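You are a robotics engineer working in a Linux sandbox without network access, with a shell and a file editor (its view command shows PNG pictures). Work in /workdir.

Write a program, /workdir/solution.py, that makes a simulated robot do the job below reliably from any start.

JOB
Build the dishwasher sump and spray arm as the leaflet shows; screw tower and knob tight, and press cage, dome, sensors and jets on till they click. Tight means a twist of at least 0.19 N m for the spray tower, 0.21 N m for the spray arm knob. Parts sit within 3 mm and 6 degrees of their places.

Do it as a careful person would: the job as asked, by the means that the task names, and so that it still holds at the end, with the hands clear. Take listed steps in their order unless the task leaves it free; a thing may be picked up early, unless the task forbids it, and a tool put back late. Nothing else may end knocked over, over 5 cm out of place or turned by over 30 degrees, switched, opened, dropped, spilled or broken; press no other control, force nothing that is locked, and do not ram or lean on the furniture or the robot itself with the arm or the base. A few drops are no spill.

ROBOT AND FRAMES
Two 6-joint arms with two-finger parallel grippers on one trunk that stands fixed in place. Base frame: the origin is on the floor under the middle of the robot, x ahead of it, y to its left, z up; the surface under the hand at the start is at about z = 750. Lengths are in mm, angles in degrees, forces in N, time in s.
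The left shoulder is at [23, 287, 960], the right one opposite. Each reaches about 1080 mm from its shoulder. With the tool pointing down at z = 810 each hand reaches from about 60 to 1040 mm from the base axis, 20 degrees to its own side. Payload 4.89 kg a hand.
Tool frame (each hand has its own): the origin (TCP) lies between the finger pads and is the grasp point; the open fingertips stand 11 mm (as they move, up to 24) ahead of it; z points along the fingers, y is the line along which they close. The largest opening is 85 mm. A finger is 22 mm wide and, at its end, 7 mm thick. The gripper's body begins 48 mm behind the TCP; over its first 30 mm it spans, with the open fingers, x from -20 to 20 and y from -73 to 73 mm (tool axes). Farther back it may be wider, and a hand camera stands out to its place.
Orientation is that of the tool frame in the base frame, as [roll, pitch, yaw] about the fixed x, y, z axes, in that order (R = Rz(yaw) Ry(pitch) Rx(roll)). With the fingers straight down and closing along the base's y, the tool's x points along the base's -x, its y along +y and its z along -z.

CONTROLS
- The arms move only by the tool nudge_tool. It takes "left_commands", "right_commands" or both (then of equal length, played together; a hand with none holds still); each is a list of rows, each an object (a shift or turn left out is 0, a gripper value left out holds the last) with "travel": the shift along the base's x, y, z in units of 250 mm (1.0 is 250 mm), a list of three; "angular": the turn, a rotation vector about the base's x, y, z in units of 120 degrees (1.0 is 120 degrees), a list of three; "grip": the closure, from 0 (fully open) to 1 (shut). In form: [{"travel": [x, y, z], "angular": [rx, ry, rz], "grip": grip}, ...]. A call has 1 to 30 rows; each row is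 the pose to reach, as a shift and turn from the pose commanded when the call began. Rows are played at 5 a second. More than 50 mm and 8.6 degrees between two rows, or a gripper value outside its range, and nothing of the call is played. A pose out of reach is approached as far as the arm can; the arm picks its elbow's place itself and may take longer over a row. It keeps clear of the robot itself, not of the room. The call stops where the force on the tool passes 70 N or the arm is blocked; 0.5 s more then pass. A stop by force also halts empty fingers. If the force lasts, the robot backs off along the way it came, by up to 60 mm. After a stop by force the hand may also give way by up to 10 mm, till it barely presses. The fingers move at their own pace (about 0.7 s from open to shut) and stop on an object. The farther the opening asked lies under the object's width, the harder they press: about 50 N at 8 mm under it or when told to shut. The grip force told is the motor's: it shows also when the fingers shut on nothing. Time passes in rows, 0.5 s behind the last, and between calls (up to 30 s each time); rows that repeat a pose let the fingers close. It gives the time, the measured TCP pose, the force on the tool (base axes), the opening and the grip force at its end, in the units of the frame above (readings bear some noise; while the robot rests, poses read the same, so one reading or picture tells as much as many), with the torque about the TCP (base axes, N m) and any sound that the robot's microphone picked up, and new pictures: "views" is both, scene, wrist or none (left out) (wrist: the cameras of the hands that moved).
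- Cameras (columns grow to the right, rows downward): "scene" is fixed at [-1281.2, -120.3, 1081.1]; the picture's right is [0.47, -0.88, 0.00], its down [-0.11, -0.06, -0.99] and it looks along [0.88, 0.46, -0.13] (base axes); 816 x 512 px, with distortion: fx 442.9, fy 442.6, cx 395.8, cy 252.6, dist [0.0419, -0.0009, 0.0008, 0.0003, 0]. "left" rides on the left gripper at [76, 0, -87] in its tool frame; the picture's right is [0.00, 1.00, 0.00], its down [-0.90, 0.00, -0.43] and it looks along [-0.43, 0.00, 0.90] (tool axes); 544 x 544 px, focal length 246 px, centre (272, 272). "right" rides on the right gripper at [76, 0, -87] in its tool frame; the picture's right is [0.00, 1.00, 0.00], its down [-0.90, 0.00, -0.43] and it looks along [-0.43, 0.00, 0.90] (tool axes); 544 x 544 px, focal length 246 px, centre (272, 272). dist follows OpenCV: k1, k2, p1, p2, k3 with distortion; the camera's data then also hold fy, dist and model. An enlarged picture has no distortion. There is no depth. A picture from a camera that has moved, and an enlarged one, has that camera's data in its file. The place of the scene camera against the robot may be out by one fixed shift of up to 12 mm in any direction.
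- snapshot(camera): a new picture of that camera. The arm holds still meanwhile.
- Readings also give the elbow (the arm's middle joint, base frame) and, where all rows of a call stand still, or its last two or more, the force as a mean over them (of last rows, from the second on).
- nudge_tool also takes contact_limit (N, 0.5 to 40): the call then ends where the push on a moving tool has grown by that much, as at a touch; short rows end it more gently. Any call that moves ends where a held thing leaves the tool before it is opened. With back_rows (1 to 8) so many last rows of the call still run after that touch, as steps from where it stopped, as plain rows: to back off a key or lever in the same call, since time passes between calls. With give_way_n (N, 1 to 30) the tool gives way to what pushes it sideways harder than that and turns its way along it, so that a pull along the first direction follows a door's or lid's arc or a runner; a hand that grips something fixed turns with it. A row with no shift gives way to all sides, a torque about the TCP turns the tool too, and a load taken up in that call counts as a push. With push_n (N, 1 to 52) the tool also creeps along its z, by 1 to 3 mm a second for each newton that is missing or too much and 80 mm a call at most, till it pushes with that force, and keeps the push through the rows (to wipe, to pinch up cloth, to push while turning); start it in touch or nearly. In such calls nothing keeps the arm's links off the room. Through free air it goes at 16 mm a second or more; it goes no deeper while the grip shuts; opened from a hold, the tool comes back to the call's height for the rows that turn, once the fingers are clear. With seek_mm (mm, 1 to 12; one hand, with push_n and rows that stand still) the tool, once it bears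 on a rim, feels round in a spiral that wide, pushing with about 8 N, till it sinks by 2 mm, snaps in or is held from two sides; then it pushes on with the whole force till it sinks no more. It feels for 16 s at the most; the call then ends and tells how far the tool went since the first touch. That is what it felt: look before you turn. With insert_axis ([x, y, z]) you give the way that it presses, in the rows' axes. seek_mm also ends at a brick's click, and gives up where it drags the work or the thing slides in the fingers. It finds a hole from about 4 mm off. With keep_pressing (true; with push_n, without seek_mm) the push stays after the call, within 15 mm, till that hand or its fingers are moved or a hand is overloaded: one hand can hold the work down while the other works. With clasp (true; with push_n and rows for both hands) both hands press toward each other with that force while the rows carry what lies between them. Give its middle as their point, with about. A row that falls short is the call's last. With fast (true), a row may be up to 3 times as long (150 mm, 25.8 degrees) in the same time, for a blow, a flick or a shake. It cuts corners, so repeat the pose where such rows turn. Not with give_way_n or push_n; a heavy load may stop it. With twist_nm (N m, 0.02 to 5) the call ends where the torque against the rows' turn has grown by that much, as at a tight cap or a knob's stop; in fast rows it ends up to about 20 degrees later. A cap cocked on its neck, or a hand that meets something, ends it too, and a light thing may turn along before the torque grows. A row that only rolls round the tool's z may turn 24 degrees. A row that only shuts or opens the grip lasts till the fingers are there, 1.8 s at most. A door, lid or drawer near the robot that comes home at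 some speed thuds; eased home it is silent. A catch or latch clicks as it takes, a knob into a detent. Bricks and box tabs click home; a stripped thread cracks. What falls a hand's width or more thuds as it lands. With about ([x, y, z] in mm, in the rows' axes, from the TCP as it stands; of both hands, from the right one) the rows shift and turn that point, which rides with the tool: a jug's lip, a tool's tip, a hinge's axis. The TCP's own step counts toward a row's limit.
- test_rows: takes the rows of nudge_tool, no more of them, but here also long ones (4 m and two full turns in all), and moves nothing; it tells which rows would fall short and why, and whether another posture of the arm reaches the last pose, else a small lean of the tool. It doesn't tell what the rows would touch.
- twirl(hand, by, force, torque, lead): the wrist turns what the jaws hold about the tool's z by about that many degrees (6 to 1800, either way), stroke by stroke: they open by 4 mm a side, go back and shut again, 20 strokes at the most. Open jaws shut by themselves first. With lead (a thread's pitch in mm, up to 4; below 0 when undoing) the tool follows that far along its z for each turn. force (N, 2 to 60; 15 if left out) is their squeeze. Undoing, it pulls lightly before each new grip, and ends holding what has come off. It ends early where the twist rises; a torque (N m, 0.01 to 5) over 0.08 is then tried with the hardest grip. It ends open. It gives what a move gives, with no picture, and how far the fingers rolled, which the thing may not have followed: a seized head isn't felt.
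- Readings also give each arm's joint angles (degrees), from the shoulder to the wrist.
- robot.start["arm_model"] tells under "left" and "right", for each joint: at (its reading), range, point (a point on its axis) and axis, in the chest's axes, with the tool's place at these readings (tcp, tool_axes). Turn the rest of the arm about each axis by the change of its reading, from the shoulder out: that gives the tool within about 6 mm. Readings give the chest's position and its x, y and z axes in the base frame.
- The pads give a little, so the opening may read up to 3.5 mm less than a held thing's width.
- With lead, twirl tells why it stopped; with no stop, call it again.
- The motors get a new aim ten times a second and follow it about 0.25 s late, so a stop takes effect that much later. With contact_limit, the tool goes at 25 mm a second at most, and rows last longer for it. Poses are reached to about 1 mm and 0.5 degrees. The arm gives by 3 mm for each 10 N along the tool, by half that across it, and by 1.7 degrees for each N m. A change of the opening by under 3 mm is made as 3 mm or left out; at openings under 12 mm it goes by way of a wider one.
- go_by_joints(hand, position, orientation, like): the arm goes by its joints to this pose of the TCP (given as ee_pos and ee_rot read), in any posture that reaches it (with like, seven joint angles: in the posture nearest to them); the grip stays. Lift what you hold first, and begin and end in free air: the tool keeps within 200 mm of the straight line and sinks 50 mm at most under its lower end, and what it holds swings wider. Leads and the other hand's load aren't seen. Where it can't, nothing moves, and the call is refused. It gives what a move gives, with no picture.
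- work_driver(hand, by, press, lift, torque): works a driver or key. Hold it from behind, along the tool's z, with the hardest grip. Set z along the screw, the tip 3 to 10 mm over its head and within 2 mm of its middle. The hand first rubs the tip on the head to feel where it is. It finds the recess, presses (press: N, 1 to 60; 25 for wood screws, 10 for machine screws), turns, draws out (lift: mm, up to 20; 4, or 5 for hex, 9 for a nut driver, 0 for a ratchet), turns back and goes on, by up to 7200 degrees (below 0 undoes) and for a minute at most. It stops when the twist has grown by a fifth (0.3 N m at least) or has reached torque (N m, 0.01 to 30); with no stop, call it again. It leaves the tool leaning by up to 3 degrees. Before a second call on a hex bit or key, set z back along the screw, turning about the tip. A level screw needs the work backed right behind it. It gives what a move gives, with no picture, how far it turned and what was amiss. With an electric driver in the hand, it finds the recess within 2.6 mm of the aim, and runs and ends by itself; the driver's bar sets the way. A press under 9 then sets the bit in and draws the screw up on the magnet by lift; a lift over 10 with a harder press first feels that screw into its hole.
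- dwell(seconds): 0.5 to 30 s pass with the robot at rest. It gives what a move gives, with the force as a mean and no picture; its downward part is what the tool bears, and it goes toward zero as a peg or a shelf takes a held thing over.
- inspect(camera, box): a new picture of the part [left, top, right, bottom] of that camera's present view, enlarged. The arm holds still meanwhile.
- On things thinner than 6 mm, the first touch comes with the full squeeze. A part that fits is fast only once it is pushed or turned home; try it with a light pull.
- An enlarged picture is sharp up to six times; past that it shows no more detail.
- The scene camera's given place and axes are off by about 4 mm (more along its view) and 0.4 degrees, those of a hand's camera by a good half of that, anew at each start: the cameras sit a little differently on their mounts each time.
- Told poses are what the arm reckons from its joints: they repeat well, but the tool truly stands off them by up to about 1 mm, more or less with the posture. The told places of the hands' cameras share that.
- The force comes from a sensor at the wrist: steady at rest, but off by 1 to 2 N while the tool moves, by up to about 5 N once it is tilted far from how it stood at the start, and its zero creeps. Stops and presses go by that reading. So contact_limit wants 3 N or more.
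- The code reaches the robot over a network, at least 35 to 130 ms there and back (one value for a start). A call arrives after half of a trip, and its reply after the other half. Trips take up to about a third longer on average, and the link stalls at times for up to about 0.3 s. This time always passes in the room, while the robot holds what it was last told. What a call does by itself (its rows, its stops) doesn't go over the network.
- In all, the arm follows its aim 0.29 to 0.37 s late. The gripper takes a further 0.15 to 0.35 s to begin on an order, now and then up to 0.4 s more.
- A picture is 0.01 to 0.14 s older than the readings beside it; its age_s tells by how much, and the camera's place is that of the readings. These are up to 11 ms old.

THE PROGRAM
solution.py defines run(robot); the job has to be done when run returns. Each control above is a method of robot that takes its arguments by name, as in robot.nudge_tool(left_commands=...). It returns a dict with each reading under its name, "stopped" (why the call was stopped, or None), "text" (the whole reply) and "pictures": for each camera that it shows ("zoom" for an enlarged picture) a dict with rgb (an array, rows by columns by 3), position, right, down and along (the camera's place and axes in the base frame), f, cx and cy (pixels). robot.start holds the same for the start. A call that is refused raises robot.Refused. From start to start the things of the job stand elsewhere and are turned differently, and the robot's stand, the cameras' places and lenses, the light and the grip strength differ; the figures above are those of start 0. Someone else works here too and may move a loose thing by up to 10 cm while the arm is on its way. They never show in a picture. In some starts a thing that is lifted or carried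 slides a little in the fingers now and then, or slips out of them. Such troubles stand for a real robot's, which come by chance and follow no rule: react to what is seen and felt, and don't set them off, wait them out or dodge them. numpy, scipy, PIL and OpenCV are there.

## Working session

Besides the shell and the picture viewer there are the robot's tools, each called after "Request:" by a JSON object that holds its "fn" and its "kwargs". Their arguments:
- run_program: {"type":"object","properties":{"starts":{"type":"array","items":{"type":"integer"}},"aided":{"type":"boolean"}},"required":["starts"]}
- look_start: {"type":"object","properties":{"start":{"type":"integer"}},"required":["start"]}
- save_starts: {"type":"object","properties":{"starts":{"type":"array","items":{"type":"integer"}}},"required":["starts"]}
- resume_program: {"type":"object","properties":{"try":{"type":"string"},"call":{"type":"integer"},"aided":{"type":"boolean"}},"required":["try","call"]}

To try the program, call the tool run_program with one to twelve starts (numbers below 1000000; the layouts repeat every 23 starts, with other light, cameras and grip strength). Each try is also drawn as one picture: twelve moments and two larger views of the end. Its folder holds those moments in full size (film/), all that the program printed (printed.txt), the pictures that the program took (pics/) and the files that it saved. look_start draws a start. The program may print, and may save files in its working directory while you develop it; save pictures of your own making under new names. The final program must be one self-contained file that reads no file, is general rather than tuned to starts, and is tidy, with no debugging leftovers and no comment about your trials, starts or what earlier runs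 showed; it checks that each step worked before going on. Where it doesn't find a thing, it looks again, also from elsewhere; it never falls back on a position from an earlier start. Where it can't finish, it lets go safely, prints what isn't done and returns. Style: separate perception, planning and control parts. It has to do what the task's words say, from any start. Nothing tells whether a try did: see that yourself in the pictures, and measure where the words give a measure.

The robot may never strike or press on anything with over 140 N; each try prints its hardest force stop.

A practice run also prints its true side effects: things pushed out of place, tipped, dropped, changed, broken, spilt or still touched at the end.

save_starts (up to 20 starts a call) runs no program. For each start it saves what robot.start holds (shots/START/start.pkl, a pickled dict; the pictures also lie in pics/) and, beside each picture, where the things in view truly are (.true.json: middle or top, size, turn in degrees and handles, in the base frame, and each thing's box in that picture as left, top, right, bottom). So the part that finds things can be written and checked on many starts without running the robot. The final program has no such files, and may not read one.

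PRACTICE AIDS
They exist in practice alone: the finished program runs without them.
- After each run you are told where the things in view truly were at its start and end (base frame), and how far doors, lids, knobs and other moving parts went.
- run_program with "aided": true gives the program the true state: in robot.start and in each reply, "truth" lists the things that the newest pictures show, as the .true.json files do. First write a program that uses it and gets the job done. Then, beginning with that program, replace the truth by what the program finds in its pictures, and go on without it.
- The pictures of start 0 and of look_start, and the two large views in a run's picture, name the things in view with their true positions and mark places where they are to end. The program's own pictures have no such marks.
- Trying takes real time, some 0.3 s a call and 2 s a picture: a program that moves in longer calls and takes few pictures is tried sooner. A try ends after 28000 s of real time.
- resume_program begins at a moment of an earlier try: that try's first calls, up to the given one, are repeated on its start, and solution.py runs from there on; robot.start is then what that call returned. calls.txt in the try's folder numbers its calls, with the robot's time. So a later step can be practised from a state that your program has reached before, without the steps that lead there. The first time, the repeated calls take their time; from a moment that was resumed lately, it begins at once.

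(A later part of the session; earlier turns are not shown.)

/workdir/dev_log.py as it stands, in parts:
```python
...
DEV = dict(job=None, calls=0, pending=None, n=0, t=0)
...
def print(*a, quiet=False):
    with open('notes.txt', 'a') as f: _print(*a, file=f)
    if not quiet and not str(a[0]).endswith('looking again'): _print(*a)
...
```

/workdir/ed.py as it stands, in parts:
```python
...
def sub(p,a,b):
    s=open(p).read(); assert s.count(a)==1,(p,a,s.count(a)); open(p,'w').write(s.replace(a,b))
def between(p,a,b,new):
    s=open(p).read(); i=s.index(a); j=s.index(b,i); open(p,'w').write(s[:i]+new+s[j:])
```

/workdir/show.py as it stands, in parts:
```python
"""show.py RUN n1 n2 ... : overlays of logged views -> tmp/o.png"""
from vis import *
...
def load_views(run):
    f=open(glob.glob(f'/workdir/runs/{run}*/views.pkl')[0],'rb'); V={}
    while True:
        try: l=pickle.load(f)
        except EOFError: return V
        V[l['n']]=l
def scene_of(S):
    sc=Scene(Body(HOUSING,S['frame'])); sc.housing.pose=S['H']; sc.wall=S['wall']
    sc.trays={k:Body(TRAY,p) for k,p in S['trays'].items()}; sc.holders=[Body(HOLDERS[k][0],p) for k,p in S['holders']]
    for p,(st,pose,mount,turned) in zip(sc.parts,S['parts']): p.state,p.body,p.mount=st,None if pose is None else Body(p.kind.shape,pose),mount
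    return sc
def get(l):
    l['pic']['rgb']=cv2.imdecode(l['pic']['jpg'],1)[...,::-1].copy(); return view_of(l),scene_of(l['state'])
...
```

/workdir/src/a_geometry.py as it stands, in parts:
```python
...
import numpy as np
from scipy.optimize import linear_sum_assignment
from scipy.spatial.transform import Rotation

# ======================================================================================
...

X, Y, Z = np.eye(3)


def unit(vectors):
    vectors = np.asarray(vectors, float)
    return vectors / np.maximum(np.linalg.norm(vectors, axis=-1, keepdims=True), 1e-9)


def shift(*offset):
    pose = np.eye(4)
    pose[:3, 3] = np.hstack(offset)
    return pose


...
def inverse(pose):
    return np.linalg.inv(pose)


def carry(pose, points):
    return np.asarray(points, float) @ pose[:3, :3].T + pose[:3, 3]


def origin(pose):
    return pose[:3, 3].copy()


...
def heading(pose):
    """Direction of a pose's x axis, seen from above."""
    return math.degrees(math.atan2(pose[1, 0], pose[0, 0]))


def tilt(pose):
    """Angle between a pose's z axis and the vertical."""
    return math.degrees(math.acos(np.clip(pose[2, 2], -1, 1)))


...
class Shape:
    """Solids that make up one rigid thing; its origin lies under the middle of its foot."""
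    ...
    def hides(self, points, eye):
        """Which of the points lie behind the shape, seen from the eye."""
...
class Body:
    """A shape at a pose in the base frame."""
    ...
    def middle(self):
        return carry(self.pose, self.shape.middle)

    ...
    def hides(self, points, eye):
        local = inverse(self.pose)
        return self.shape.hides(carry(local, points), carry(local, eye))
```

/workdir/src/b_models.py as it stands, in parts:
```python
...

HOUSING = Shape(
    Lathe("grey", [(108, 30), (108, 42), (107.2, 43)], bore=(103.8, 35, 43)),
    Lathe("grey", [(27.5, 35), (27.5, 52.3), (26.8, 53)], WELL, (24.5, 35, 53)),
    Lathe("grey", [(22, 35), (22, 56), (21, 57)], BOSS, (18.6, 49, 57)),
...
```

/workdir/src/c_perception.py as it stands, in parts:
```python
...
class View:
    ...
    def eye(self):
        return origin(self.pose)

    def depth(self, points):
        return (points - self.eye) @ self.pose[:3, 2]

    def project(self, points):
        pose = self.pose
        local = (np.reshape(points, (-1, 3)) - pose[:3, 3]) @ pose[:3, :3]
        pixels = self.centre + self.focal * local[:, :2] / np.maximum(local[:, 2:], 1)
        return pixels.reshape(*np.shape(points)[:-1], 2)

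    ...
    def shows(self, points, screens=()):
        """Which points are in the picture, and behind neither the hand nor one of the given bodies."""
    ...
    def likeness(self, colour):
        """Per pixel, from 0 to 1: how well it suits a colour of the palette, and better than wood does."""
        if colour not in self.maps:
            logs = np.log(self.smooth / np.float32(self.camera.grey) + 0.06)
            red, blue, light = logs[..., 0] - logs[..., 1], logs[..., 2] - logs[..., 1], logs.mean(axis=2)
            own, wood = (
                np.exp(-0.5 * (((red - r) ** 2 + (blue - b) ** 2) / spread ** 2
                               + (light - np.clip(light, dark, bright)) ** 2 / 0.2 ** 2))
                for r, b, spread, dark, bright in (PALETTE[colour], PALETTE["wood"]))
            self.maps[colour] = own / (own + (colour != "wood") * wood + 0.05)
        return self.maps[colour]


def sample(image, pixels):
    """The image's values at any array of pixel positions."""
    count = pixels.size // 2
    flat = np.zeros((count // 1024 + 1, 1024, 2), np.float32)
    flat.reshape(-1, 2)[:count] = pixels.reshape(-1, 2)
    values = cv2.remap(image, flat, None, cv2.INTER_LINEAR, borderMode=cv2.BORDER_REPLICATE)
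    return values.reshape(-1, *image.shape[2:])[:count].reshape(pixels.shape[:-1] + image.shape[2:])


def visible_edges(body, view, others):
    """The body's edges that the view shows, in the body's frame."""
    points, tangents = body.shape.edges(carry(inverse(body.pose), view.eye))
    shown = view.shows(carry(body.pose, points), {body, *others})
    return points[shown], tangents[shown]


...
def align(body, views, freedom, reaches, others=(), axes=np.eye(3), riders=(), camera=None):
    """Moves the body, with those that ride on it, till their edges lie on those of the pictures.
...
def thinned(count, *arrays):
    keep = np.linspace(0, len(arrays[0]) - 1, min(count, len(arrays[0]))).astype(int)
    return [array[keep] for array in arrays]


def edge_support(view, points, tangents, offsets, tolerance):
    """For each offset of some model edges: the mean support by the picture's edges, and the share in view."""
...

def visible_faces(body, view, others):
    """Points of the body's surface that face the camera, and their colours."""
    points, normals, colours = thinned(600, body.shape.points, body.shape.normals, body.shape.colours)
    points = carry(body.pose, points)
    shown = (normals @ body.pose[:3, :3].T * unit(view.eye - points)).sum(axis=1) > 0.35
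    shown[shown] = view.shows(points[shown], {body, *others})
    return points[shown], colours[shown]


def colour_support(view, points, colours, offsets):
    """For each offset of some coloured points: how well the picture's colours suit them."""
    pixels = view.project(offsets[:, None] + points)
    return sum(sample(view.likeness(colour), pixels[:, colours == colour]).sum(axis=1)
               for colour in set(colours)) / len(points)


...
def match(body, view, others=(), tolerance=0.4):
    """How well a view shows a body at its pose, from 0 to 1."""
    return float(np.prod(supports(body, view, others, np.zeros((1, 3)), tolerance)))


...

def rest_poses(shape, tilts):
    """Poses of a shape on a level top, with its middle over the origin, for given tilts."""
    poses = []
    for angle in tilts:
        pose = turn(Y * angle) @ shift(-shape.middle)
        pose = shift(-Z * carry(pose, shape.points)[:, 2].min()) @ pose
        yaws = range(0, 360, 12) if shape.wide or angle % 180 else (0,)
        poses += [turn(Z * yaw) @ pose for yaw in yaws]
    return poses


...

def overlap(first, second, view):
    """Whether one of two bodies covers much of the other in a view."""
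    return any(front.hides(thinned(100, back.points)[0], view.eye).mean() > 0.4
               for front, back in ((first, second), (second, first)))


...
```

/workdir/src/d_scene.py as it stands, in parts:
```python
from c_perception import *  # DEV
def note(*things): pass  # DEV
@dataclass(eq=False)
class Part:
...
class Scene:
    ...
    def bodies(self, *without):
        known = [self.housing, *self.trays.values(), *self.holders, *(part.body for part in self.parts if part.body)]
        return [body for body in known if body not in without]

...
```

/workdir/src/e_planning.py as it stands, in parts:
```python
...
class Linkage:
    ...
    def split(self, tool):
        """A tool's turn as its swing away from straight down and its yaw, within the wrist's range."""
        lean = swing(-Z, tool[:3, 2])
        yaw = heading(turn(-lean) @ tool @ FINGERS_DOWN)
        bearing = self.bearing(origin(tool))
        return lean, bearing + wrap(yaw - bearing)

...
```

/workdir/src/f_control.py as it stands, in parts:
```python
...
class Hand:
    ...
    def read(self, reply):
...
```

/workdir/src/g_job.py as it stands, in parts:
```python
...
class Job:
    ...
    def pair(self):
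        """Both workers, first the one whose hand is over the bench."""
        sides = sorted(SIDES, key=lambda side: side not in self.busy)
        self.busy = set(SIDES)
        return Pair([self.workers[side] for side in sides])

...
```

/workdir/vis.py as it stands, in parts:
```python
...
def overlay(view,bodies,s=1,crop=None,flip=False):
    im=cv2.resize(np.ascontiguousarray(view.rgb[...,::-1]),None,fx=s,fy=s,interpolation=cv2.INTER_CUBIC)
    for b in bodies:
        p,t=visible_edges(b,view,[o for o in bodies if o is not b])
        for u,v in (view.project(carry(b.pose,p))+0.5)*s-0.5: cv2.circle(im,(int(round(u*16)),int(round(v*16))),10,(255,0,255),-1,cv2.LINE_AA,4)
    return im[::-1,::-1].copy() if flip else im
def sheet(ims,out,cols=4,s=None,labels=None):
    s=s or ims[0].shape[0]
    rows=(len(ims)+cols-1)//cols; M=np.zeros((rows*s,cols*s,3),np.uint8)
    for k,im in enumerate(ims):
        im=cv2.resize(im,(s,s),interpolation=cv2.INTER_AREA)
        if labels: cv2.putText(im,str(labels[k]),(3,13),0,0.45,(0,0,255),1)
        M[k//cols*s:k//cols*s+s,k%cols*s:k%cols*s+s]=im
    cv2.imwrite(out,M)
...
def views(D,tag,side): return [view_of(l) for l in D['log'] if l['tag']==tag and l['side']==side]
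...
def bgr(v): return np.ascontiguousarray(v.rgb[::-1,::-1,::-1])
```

```bash
cd /workdir; export OMP_NUM_THREADS=1 OPENBLAS_NUM_THREADS=1; cat ed.py; python3 - <<'E'
from ed import *
sub(A,"from scipy.optimize import linear_sum_assignment\n","from scipy.optimize import linear_sum_assignment\nfrom scipy.spatial import cKDTree\n")
sub(B,'''

HOUSING = Shape(''','''
PLAIN_COLOURS = ("black", "grey", "mesh", "white")

HOUSING = Shape(''')
between(C,'def visible_faces(','def colour_support(','''def visible_faces(body, view, others):
    """Points of the body's surface that face the camera, and their colours."""
    points, normals = body.points, body.shape.normals @ body.pose[:3, :3].T
    facing = ((normals * unit(view.eye - points)).sum(axis=1) > 0.35) & view.shows(points)
    points, colours = thinned(250, points[facing], body.shape.colours[facing])
    shown = view.shows(points, {body, *others})
    return points[shown], colours[shown]


''')
sub(C,"for colour in set(colours)) / len(points)","for colour in set(colours)) / len(colours)")
sub(C,'''def rest_poses(''','''def own_share(body, view, others):
    """The share of a body's outlines that is in view and does not run along those of other bodies."""
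    points, taken = carry(body.pose, body.shape.edges(carry(inverse(body.pose), view.eye))[0]), [np.full((1, 2), -1e4)]
    points = points[~body.hides(points, view.eye)]
    taken += [view.project(carry(other.pose, visible_edges(other, view, ())[0])) for other in others
              if np.linalg.norm(other.middle - body.middle) < other.shape.reach + body.shape.reach + 30]
    gaps = cKDTree(np.vstack(taken)).query(view.project(points))[0] * view.depth(body.middle) / view.focal
    return (view.shows(points, others) & (gaps > 2.5)).mean()


def rest_poses(''')
E
cat > t40.py <<'E'
from show import *
import time
np.set_printoptions(precision=2,suppress=True,linewidth=200)
def breed(shape, views, centre, reach, others):
    random = np.random.default_rng(0)
    points, tangents = shape.edges(Z * 500)
    top = ~shape.hides(points, Z * 500)
    points, tangents = thinned(90, points[top], tangents[top])
    top = shape.normals[:, 2] > 0.9
    faces, colours = thinned(50, shape.points[top], shape.colours[top])
    def rate(turns, places, tolerance):
        edges, along, tops = (np.einsum("nij,pj->npi", turns.as_matrix(), array) for array in (points, tangents, faces))
        return np.mean([colour_support(view, tops, colours, places) * (edge_support(view, edges, along, places, tolerance)[0] + 0.3) for view in views],axis=0)
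    seeds=[]
    for _ in range(ROUNDS):
        count = 2000
        turns = Rotation.from_rotvec(random.normal(0, (25, 25, 0), (count, 3)), degrees=True) * Rotation.from_rotvec(random.uniform(0, 360, (count, 1)) * Z, degrees=True)
        places = centre + random.uniform((-reach, -reach, 10), (reach, reach, 90), (count, 3))
        for tolerance in TOLS:
            best = np.argsort(-rate(turns, places, tolerance))[:KEEP]
            count=KEEP*KIDS
            parents = np.repeat(best, KIDS); noise=random.normal(0, 1, (count, 6))*(np.arange(count)%KIDS>0)[:,None]
            turns = Rotation.from_rotvec(noise[:,:3]*(1.2,1.2,60/shape.radius)*tolerance, degrees=True) * turns[parents]
            places = places[parents] + noise[:,3:]*tolerance
        pose=shift(places[0]); pose[:3,:3]=turns[0].as_matrix(); b=Body(shape,pose)
        align(b, views, (5,5,5,8,8,8),(4,3,3,2,1.5,1,1,0.7),())
        seeds.append((min(match(b,v) for v in views),b))
    return seeds
ROUNDS,KEEP,KIDS,TOLS=20,20,20,(8,7,6,5,5,4,4,3,3,2,2)
run=sys.argv[1]; V=load_views(run); views=[get(V[int(n)])[0] for n in sys.argv[3:]]; sc=get(V[int(sys.argv[3])])[1]
p=[p for p in sc.parts if p.kind.name==sys.argv[2]][0]
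T=[t for t in V[int(sys.argv[3])]['truth'] if p.kind.name in t['name'] and 'knob' not in t['name']][0]; print(T)
t=time.time(); seeds=breed(p.kind.shape,views,np.array([*T['centre'][:2],sc.table])+(30,-30,0),110,sc.bodies()); print(time.time()-t)
seeds.sort(key=lambda s:-s[0])
for s,b in seeds[:12]: print(round(s,2),b.middle,round(tilt(b.pose)),round(heading(b.pose)))
sheet([overlay(v,[seeds[0][1]],1,flip=True) for v in views],'tmp/o.png',len(views),500,sys.argv[3:])
E
timeout 500 python3 t40.py 036_start131 screen 69 70
```

```text
A,B,C,D,E,F,G=('/workdir/src/'+n+'.py' for n in 'a_geometry b_models c_perception d_scene e_planning f_control g_job'.split())
def sub(p,a,b):
    s=open(p).read(); assert s.count(a)==1,(p,a,s.count(a)); open(p,'w').write(s.replace(a,b))
def between(p,a,b,new):
    s=open(p).read(); i=s.index(a); j=s.index(b,i); open(p,'w').write(s[:i]+new+s[j:])
{'name': 'sump screen', 'centre': [667.0, 165.0, 801.0], 'size': [84.0, 156.0, 14.0], 'yaw': -100.0, 'tilt': 37, 'foot_top_z': [747.0, 854.0]}
6.024937152862549
0.6 [785.71  84.91 763.51] 65 138
0.6 [705.4   13.08 770.14] 66 107
0.59 [777.22  84.91 776.19] 63 140
0.56 [712.03  23.29 776.05] 66 -15
0.52 [783.18  76.43 755.12] 60 -31
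0.51 [774.28  77.62 766.94] 67 177
0.51 [779.2   81.09 765.01] 67 128
0.49 [798.37  82.01 738.61] 63 25
0.49 [785.09  80.53 754.52] 67 94
0.46 [797.91  95.09 759.42] 67 -96
0.46 [792.76  88.97 756.81] 67 69
0.45 [774.    77.04 765.4 ] 66 22
```

```bash
cd /workdir; export OMP_NUM_THREADS=1 OPENBLAS_NUM_THREADS=1; cat > t41.py <<'E'
from show import *
V=load_views('036_start131'); ims=[]
for n in (69,70,128):
    v,sc=get(V[n]); px=v.focal/v.depth(origin(sc.housing.pose))
    L=np.log(v.smooth.mean(axis=2)+0.03); band=cv2.GaussianBlur(L,(0,0),0.7*px)-cv2.GaussianBlur(L,(0,0),2.5*px)
    xx,yy,xy=(cv2.GaussianBlur(a*b,(0,0),3*px) for a,b in (lambda dx,dy:((dx,dx),(dy,dy),(dx,dy)))(cv2.Sobel(band,cv2.CV_32F,1,0)*px/8,cv2.Sobel(band,cv2.CV_32F,0,1)*px/8))
    low=np.sqrt(np.maximum((xx+yy)/2-np.sqrt((xx-yy)**2/4+xy**2),0))
    print(px,np.percentile(low,[50,90,95,99]))
    g=lambda m: cv2.cvtColor((np.clip(m,0,1)*255).astype(np.uint8),cv2.COLOR_GRAY2BGR)
    ims+=[bgr(v),g(v.likeness('mesh')),g(low/0.04),g(v.likeness('grey'))]
rows=[np.hstack([cv2.resize(i,(380,380)) for i in ims[k:k+4]]) for k in (0,4,8)]
cv2.imwrite('tmp/o.png',np.vstack(rows))
E
python3 t41.py
```

```text
1.4387805092886081 [0.01 0.04 0.05 0.08]
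1.120021608991361 [0.   0.03 0.05 0.08]
1.0631700671795958 [0.   0.02 0.04 0.07]
```

View /workdir/tmp/o.png

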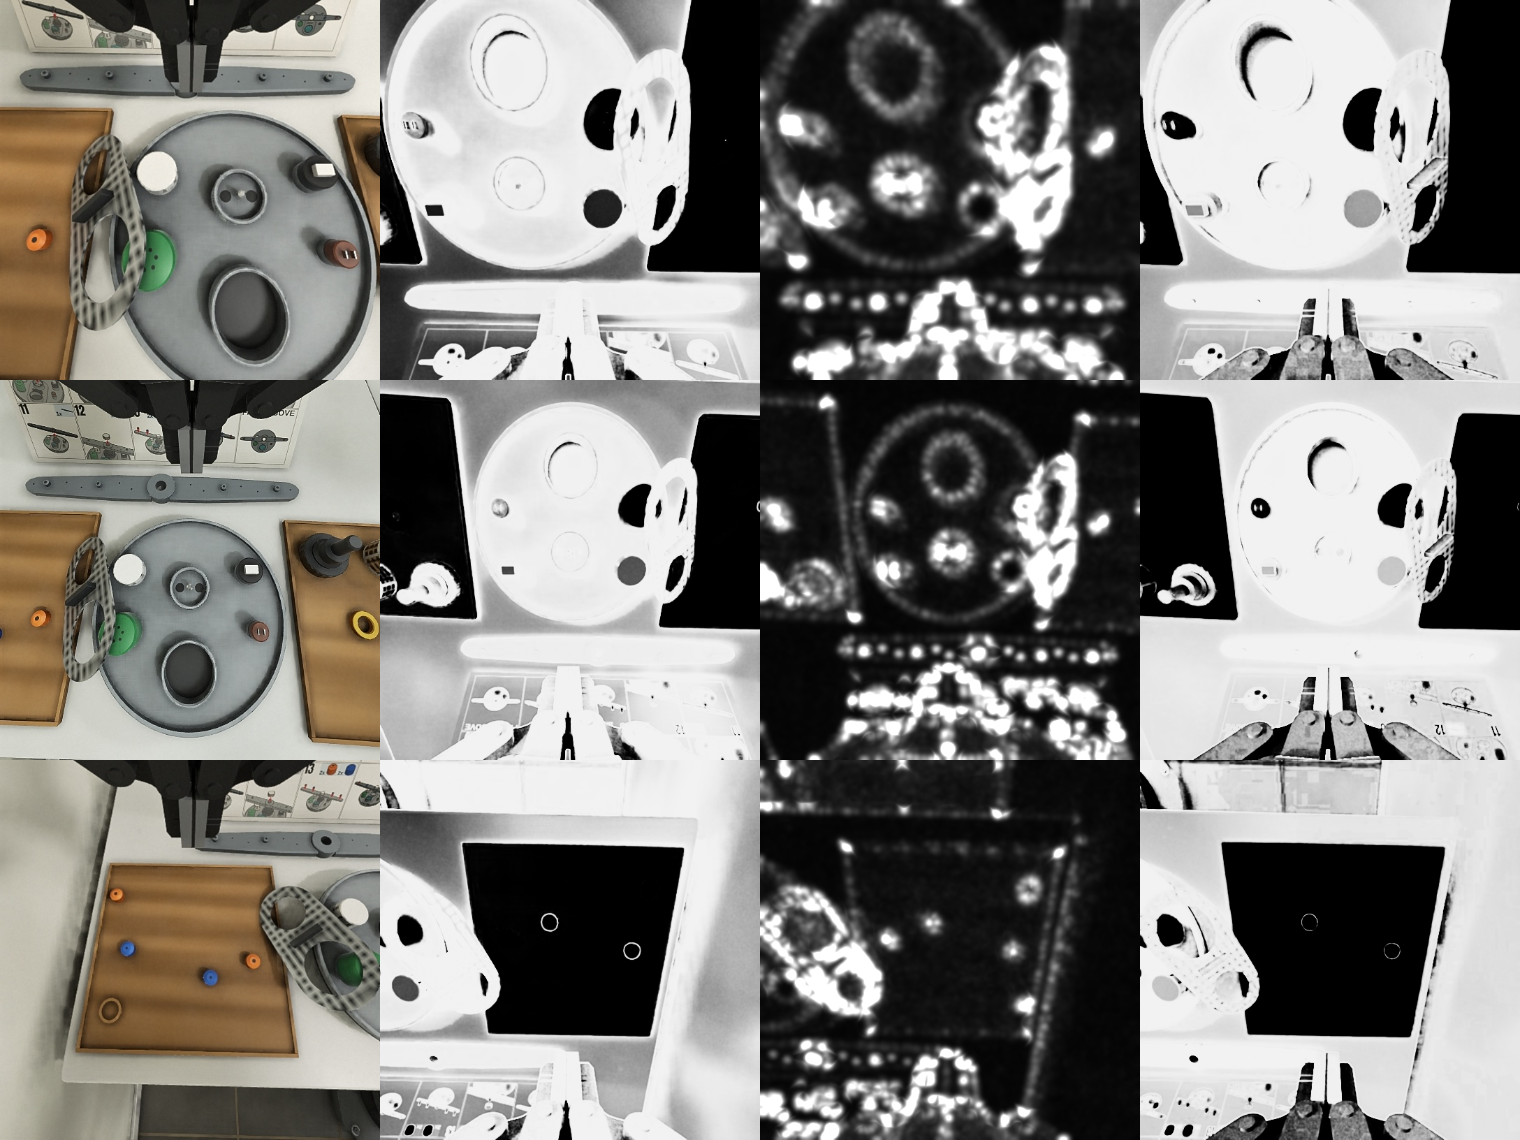

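```bash
cd /workdir; export OMP_NUM_THREADS=1 OPENBLAS_NUM_THREADS=1; python3 - <<'E'
from ed import *
sub(C,'''        return self.maps[colour]

''','''        return self.maps[colour]

    def weave(self, point):
        """Per pixel, from 0 to 1: how much it looks like a mesh that is as far away as a point."""
        scale = self.focal / self.depth(point)
        light = np.log(self.smooth.mean(axis=2) + 0.03)
        light = cv2.GaussianBlur(light, (0, 0), 0.7 * scale) - cv2.GaussianBlur(light, (0, 0), 2.5 * scale)
        least = cv2.cornerMinEigenVal(light, round(10 * scale)) * scale ** 2
        return np.clip(80 * np.sqrt(np.maximum(least, 0)), 0, 1) * self.likeness("mesh")

''')
sub(C,'''def overlap(''','''def spot_aslant(shape, views, centre, reach):
    """Seeks a wide part that rests at any slant near a place of the table, by breeding poses. Gives (score, body)."""
    random, top = np.random.default_rng(), Z * 500
    points, tangents = shape.edges(top)
    outer = ~shape.hides(points, top)
    model = *thinned(90, points[outer], tangents[outer]), *thinned(50, shape.points[shape.normals[:, 2] > 0.9])
    fills = [view.clear * (view.weave(centre + 50 * Z) if shape.colour == "mesh" else view.likeness(shape.colour))
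             for view in views]

    def rate(turns, places, tolerance):
        points, tangents, faces = (array @ turns.inv().as_matrix() for array in model)
        return (turns.apply(Z)[:, 2] > 0.4) * np.prod([
            sample(fill, view.project(faces + places[:, None])).mean(axis=1)
            * np.maximum(edge_support(view, points, tangents, places, tolerance)[0] + 0.3, 0)
            for view, fill in zip(views, fills)], axis=0)

    found = []
    for _ in range(24):
        turns = Rotation.from_euler("zxy", random.normal(0, (3, 0.4, 25 / shape.radius), (2000, 3)))
        places = centre + random.uniform((-reach, -reach, 10), (reach, reach, 100), (2000, 3))
        for tolerance in np.linspace(8, 2, 14):
            parents = np.repeat(np.argsort(-rate(turns, places, tolerance))[:20], 20)
            noise = random.normal(0, tolerance, (400, 6)) * (np.arange(400) % 20 > 0)[:, None]
            turns = turns[parents] * Rotation.from_rotvec(noise[:, :3] / np.ptp(shape.points, axis=0)[[1, 0, 0]].clip(50) * 1.5)
            places = places[parents] + noise[:, 3:]
        body = Body(shape, shift(places[0]))
        body.pose[:3, :3] = turns[0].as_matrix()
        align(body, views, (5, 5, 5, 8, 8, 8), (4, 3, 3, 2, 1.5, 1, 1, 0.7))
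        found.append((rate(Rotation.from_matrix([body.pose[:3, :3]]), origin(body.pose)[None], 0.7)[0], body))
    return sorted(found, key=lambda pair: -pair[0])


def overlap(''')
E
cat > t40.py <<'E'
from show import *
import time
np.set_printoptions(precision=2,suppress=True,linewidth=200)
run=sys.argv[1]; V=load_views(run); views=[get(V[int(n)])[0] for n in sys.argv[3:]]; sc=get(V[int(sys.argv[3])])[1]
p=[p for p in sc.parts if p.kind.name==sys.argv[2]][0]
T=[t for t in V[int(sys.argv[3])]['truth'] if p.kind.name in t['name'] and 'knob' not in t['name']][0]; print(T)
t=time.time(); seeds=spot_aslant(p.kind.shape,views,np.array([*T['centre'][:2],sc.table])+(30,-30,0),110); print(time.time()-t)
for s,b in seeds[:12]: print(round(s,2),b.middle,round(tilt(b.pose)),round(heading(b.pose)),[round(match(b,v),2) for v in views])
sheet([overlay(v,[seeds[0][1]],1,flip=True) for v in views],'tmp/o.png',len(views),500,sys.argv[3:])
print(np.percentile(views[0].weave(seeds[0][1].middle),[50,90,95,99]))
E
timeout 500 python3 t40.py 036_start131 screen 69 70;timeout 500 python3 t40.py 036_start131 screen 70 128
```

```text
{'name': 'sump screen', 'centre': [667.0, 165.0, 801.0], 'size': [84.0, 156.0, 14.0], 'yaw': -100.0, 'tilt': 37, 'foot_top_z': [747.0, 854.0]}
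6.069904327392578
0.71 [804.17  90.32 746.62] 64 67 [0.51, 0.48]
0.69 [804.03  94.   753.22] 60 123 [0.61, 0.4]
0.63 [802.21  84.49 740.97] 66 23 [0.5, 0.53]
0.63 [798.47  87.83 749.16] 64 47 [0.48, 0.46]
0.62 [805.1  88.1 741.3] 65 61 [0.5, 0.46]
0.62 [797.61  81.3  740.86] 62 -164 [0.61, 0.48]
0.6 [779.25  80.2  766.18] 63 -180 [0.63, 0.62]
0.6 [791.65  86.81 757.21] 66 -174 [0.54, 0.73]
0.59 [800.32  87.88 750.96] 62 69 [0.49, 0.39]
0.58 [771.94  50.27 733.64] 64 -148 [0.41, 0.4]
0.57 [792.92  85.45 754.3 ] 64 16 [0.61, 0.62]
0.53 [788.44  92.41 771.88] 65 40 [0.42, 0.49]
[0.32 0.95 0.95 0.95]
{'name': 'sump screen', 'centre': [667.0, 165.0, 801.0], 'size': [84.0, 156.0, 14.0], 'yaw': -100.0, 'tilt': 37, 'foot_top_z': [747.0, 854.0]}
6.0116682052612305
0.73 [784.58  75.6  751.96] 60 121 [0.42, 0.75]
0.72 [779.43  74.73 759.79] 63 -24 [0.64, 0.43]
0.72 [666.28 164.76 800.08] 37 -101 [0.55, 0.59]
0.71 [787.91  76.84 750.3 ] 59 137 [0.52, 0.77]
0.7 [784.    76.2  754.04] 59 124 [0.4, 0.77]
0.69 [706.18  10.48 764.79] 66 19 [0.62, 0.39]
0.69 [744.32  41.08 757.14] 60 112 [0.38, 0.72]
0.69 [784.77  73.48 749.8 ] 59 124 [0.38, 0.78]
0.69 [785.34  74.98 750.96] 59 138 [0.52, 0.77]
0.68 [722.55  31.67 773.41] 66 129 [0.73, 0.47]
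0.66 [716.81   8.69 750.52] 60 15 [0.36, 0.55]
0.66 [782.9   73.34 751.66] 59 -57 [0.39, 0.77]
[0.21 0.94 0.95 0.95]
```

```bash
cd /workdir; export OMP_NUM_THREADS=1 OPENBLAS_NUM_THREADS=1; python3 - <<'E'
from ed import *
sub(C,"np.clip(80 * np.sqrt(np.maximum(least, 0)), 0, 1)","np.clip(12 * np.sqrt(np.maximum(least, 0)) - 0.2, 0, 1)")
sub(C,'''            * np.maximum(edge_support(view, points, tangents, places, tolerance)[0] + 0.3, 0)
''','''            * np.clip(3 * (turns.apply(Z) * unit(view.eye - places)).sum(axis=1) - 0.5, 0, 1)
            * np.maximum(edge_support(view, points, tangents, places, tolerance)[0] + 0.3, 0)
''')
E
timeout 500 python3 t40.py 036_start131 screen 69 70;timeout 500 python3 t40.py 036_start131 screen 70 128
```

```text
{'name': 'sump screen', 'centre': [667.0, 165.0, 801.0], 'size': [84.0, 156.0, 14.0], 'yaw': -100.0, 'tilt': 37, 'foot_top_z': [747.0, 854.0]}
6.33843731880188
0.47 [666.47 165.42 798.53] 37 -101 [0.52, 0.56]
0.47 [666.45 165.37 798.73] 37 -101 [0.52, 0.55]
0.47 [666.48 165.48 798.31] 37 -102 [0.51, 0.56]
0.47 [666.43 165.36 798.81] 37 -101 [0.52, 0.55]
0.47 [666.48 165.47 798.35] 37 -102 [0.52, 0.56]
0.47 [666.43 165.36 798.75] 37 -101 [0.52, 0.55]
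0.47 [666.47 165.4  798.59] 37 -101 [0.52, 0.56]
0.47 [666.43 165.37 798.76] 37 -101 [0.52, 0.55]
0.47 [666.42 165.33 798.93] 37 -101 [0.52, 0.55]
0.47 [666.43 165.34 798.84] 37 -101 [0.52, 0.55]
0.47 [666.43 165.36 798.78] 37 -101 [0.52, 0.55]
0.47 [666.48 165.43 798.53] 37 -101 [0.52, 0.56]
[0.   0.73 0.94 0.95]
{'name': 'sump screen', 'centre': [667.0, 165.0, 801.0], 'size': [84.0, 156.0, 14.0], 'yaw': -100.0, 'tilt': 37, 'foot_top_z': [747.0, 854.0]}
5.979380369186401
0.45 [666.29 164.77 800.1 ] 37 -101 [0.55, 0.59]
0.45 [666.29 164.77 800.09] 37 -101 [0.55, 0.59]
0.45 [666.29 164.76 800.09] 37 -101 [0.55, 0.59]
0.45 [666.29 164.77 800.09] 37 -101 [0.55, 0.59]
0.45 [666.29 164.76 800.1 ] 37 -101 [0.55, 0.59]
0.44 [666.29 164.76 800.08] 37 -101 [0.55, 0.59]
0.44 [666.28 164.76 800.09] 37 -101 [0.55, 0.59]
0.44 [666.29 164.76 800.08] 37 -101 [0.54, 0.59]
0.44 [666.28 164.76 800.08] 37 -101 [0.55, 0.59]
0.44 [666.28 164.76 800.09] 37 -101 [0.55, 0.59]
0.44 [666.28 164.76 800.09] 37 -101 [0.55, 0.59]
0.44 [666.28 164.76 800.08] 37 -101 [0.54, 0.59]
[0.   0.53 0.88 0.95]
```

```bash
cd /workdir; export OMP_NUM_THREADS=1 OPENBLAS_NUM_THREADS=1; python3 - <<'E'
from ed import *
between(C,'def own_share(','def rest_poses(','''def stands_out(body, view, others):
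    """Whether a body has outlines of its own in a view, in all directions, and not just those of other bodies."""
    points, tangents = body.shape.edges(carry(inverse(body.pose), view.eye))
    points, tangents = carry(body.pose, points), tangents @ body.pose[:3, :3].T
    taken = [view.project(carry(other.pose, visible_edges(other, view, ())[0])) for other in others
             if np.linalg.norm(other.middle - body.middle) < other.shape.reach + body.shape.reach + 30]
    gaps = cKDTree(np.vstack([(-1e4, -1e4), *taken])).query(view.project(points))[0]
    front = ~body.hides(points, view.eye)
    own = front & view.shows(points, others) & (gaps > 2.5 * view.focal / view.depth(body.middle))
    sectors = np.degrees(np.arctan2(*(view.project(points + tangents) - view.project(points)).T)) % 180 // 45
    weakest = min((edge_support(view, points[chosen], tangents[chosen], np.zeros((1, 3)), 0.5)[0][0]
                   for chosen in own & (sectors == np.arange(4)[:, None]) if chosen.sum() > 8), default=0)
    note("stands out", own.sum() / front.sum(), weakest)  # DEV
    return own.sum() > 0.35 * front.sum() and weakest > 0.2


''')
s=open(D).read().replace('def note(*things): pass  # DEV\n',''); open(D,'w').write(s)
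s=open(A).read().replace('X, Y, Z = np.eye(3)\n','X, Y, Z = np.eye(3)\ndef note(*things): pass  # DEV\n'); open(A,'w').write(s)
E
cat > t39.py <<'E'
from show import *
import c_perception
R=[]
c_perception.note=lambda *a: R.append(tuple(round(float(x),2) for x in a[1:]))
def so(b,v,o): stands_out(b,v,o); return R[-1]
np.set_printoptions(precision=2,suppress=True,linewidth=200)
for run,ns,names in (('036_start115',(11,12),['fine filter']),('036_start118',(10,11),['fine filter']),('036_start122',(10,11),['fine filter']),('036_start131',(75,76,80,88,98,103,105,128),['fine filter','knob','screen'])):
    V=load_views(run)
    for n in ns:
        v,sc=get(V[n]); 
        if run[-3:]!='131': sc=scene_of(V[ns[-1]]['state'])
        for p in sc.parts:
            if p.kind.name in names and p.body and v.shows(p.body.middle[None])[0]: print(run,n,p.kind.name,p.body.middle,round(match(p.body,v,sc.bodies(p.body)),2),so(p.body,v,sc.bodies(p.body)))
for r in sorted(glob.glob('runs/03[46]*/views.pkl')):
  r=r.split('/')[1]
  if r[-3:] in ('t92','109','115','118','122'): continue
  V=load_views(r); N=min(n for n in V if V[n]['state']['parts'][0][1] is not None); sc=scene_of(V[N]['state']); out=[]
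  for n in (N-2,N-1,N):
    v,_=get(V[n])
    out+=[(p.kind.name[:4],round(match(p.body,v,sc.bodies(p.body)),2),*so(p.body,v,sc.bodies(p.body))) for p in sc.parts if p.body and p.kind.shape.colour in PLAIN_COLOURS and (n==N-2)==(p is sc.arm) and v.shows(p.body.middle[None])[0]]
  print(r[-3:],' '.join('%s %.2f %.2f %.2f |'%o for o in out))
E
timeout 500 python3 t39.py | cut -c1-330
```

```text
036_start115 12 fine filter [653.    27.73 802.69] 0.63 (0.27, 0.54)
036_start118 11 fine filter [694.41   5.88 802.6 ] 0.42 (0.21, -0.12)
036_start122 11 fine filter [675.28  72.8  802.06] 0.7 (0.27, 0.56)
036_start131 75 fine filter [529.59 130.63 801.89] 0.56 (0.07, 0.06)
036_start131 76 knob [865.34 141.14 757.89] 0.43 (0.56, 0.42)
036_start131 80 knob [834.55 153.74 766.84] 0.58 (0.97, -0.29)
036_start131 88 screen [ 636.23 -114.4   756.89] 0.47 (0.21, -0.06)
036_start131 98 knob [864.85 142.97 757.89] 0.45 (0.6, 0.44)
036_start131 103 knob [821.37 142.54 766.84] 0.6 (0.97, -0.35)
036_start131 105 screen [ 637.2  -113.7   756.89] 0.46 (0.22, -0.07)
036_start131 105 fine filter [ 438.19 -142.62  774.89] 0.34 (0.83, 0.52)
100 spra 0.48 1.00 0.21 | turb 0.68 1.00 0.81 | towe 0.54 1.00 0.51 | fine 0.54 1.00 0.56 | knob 0.83 1.00 0.82 | cage 0.89 1.00 0.88 | scre 0.69 1.00 0.58 |
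102 spra 0.60 1.00 0.60 | turb 0.67 1.00 0.79 | towe 0.54 1.00 0.52 | fine 0.58 1.00 0.64 | knob 0.82 1.00 0.82 | cage 0.92 1.00 0.95 | scre 0.71 1.00 0.58 |
103 turb 0.61 0.73 0.69 | towe 0.50 1.00 0.34 | fine 0.49 1.00 0.59 | knob 0.85 1.00 0.89 | cage 0.90 0.92 0.91 | scre 0.69 1.00 0.60 |
110 spra 0.61 1.00 0.59 | turb 0.66 1.00 0.80 | towe 0.51 1.00 0.49 | fine 0.46 0.93 0.52 | knob 0.84 1.00 0.86 | cage 0.90 1.00 0.89 | scre 0.70 1.00 0.66 |
112 spra 0.60 1.00 0.61 | turb 0.67 0.83 0.70 | towe 0.57 1.00 0.58 | fine 0.52 1.00 0.57 | knob 0.86 1.00 0.89 | cage 0.91 1.00 0.95 | scre 0.69 1.00 0.57 |
113 spra 0.63 1.00 0.54 | turb 0.63 1.00 0.76 | towe 0.53 0.98 0.53 | fine 0.51 1.00 0.60 | knob 0.85 1.00 0.90 | cage 0.91 1.00 0.94 | scre 0.71 1.00 0.67 |
t93 spra 0.60 1.00 0.54 | turb 0.71 1.00 0.80 | towe 0.53 1.00 0.50 | fine 0.50 1.00 0.55 | knob 0.85 1.00 0.89 | cage 0.89 0.83 0.85 | scre 0.73 1.00 0.65 |
t96 turb 0.65 1.00 0.78 | towe 0.54 1.00 0.51 | fine 0.50 1.00 0.60 | knob 0.84 1.00 0.85 | cage 0.91 1.00 0.95 | scre 0.71 1.00 0.56 |
117 spra 0.65 1.00 0.57 | turb 0.71 1.00 0.85 | towe 0.58 0.97 0.56 | fine 0.53 1.00 0.62 | knob 0.86 1.00 0.90 | cage 0.91 1.00 0.93 | scre 0.70 1.00 0.53 |
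121 spra 0.57 1.00 0.35 | turb 0.62 1.00 0.80 | towe 0.52 0.99 0.52 | fine 0.49 1.00 0.49 | knob 0.85 1.00 0.89 | cage 0.91 0.92 0.91 | scre 0.70 1.00 0.56 |
124 spra 0.57 1.00 0.54 | turb 0.62 1.00 0.69 | towe 0.50 1.00 0.44 | fine 0.47 0.87 0.60 | knob 0.85 1.00 0.88 | cage 0.88 1.00 0.93 | scre 0.73 1.00 0.57 |
126 turb 0.63 0.73 0.70 | towe 0.49 1.00 0.43 | fine 0.57 1.00 0.64 | knob 0.84 1.00 0.90 | cage 0.90 0.92 0.92 | scre 0.72 1.00 0.64 |
128 spra 0.57 1.00 0.56 | turb 0.65 1.00 0.82 | towe 0.52 1.00 0.47 | fine 0.50 1.00 0.58 | knob 0.82 1.00 0.80 | cage 0.90 1.00 0.91 | scre 0.70 1.00 0.54 |
130 spra 0.51 1.00 0.33 | turb 0.65 1.00 0.80 | towe 0.55 1.00 0.50 | fine 0.47 1.00 0.51 | knob 0.84 1.00 0.86 | cage 0.90 1.00 0.93 | scre 0.68 1.00 0.55 |
131 spra 0.62 0.99 0.58 | turb 0.69 0.85 0.75 | towe 0.52 1.00 0.48 | fine 0.47 1.00 0.56 | knob 0.85 1.00 0.89 | cage 0.91 1.00 0.90 | scre 0.68 1.00 0.56 |
132 spra 0.59 1.00 0.54 | turb 0.67 1.00 0.80 | towe 0.53 1.00 0.51 | fine 0.51 1.00 0.60 | knob 0.82 1.00 0.83 | cage 0.92 1.00 0.96 | scre 0.73 1.00 0.59 |
137 spra 0.60 1.00 0.59 | turb 0.66 1.00 0.81 | towe 0.55 1.00 0.54 | fine 0.51 1.00 0.60 | knob 0.85 1.00 0.89 | cage 0.92 1.00 0.96 | scre 0.69 1.00 0.55 |
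```

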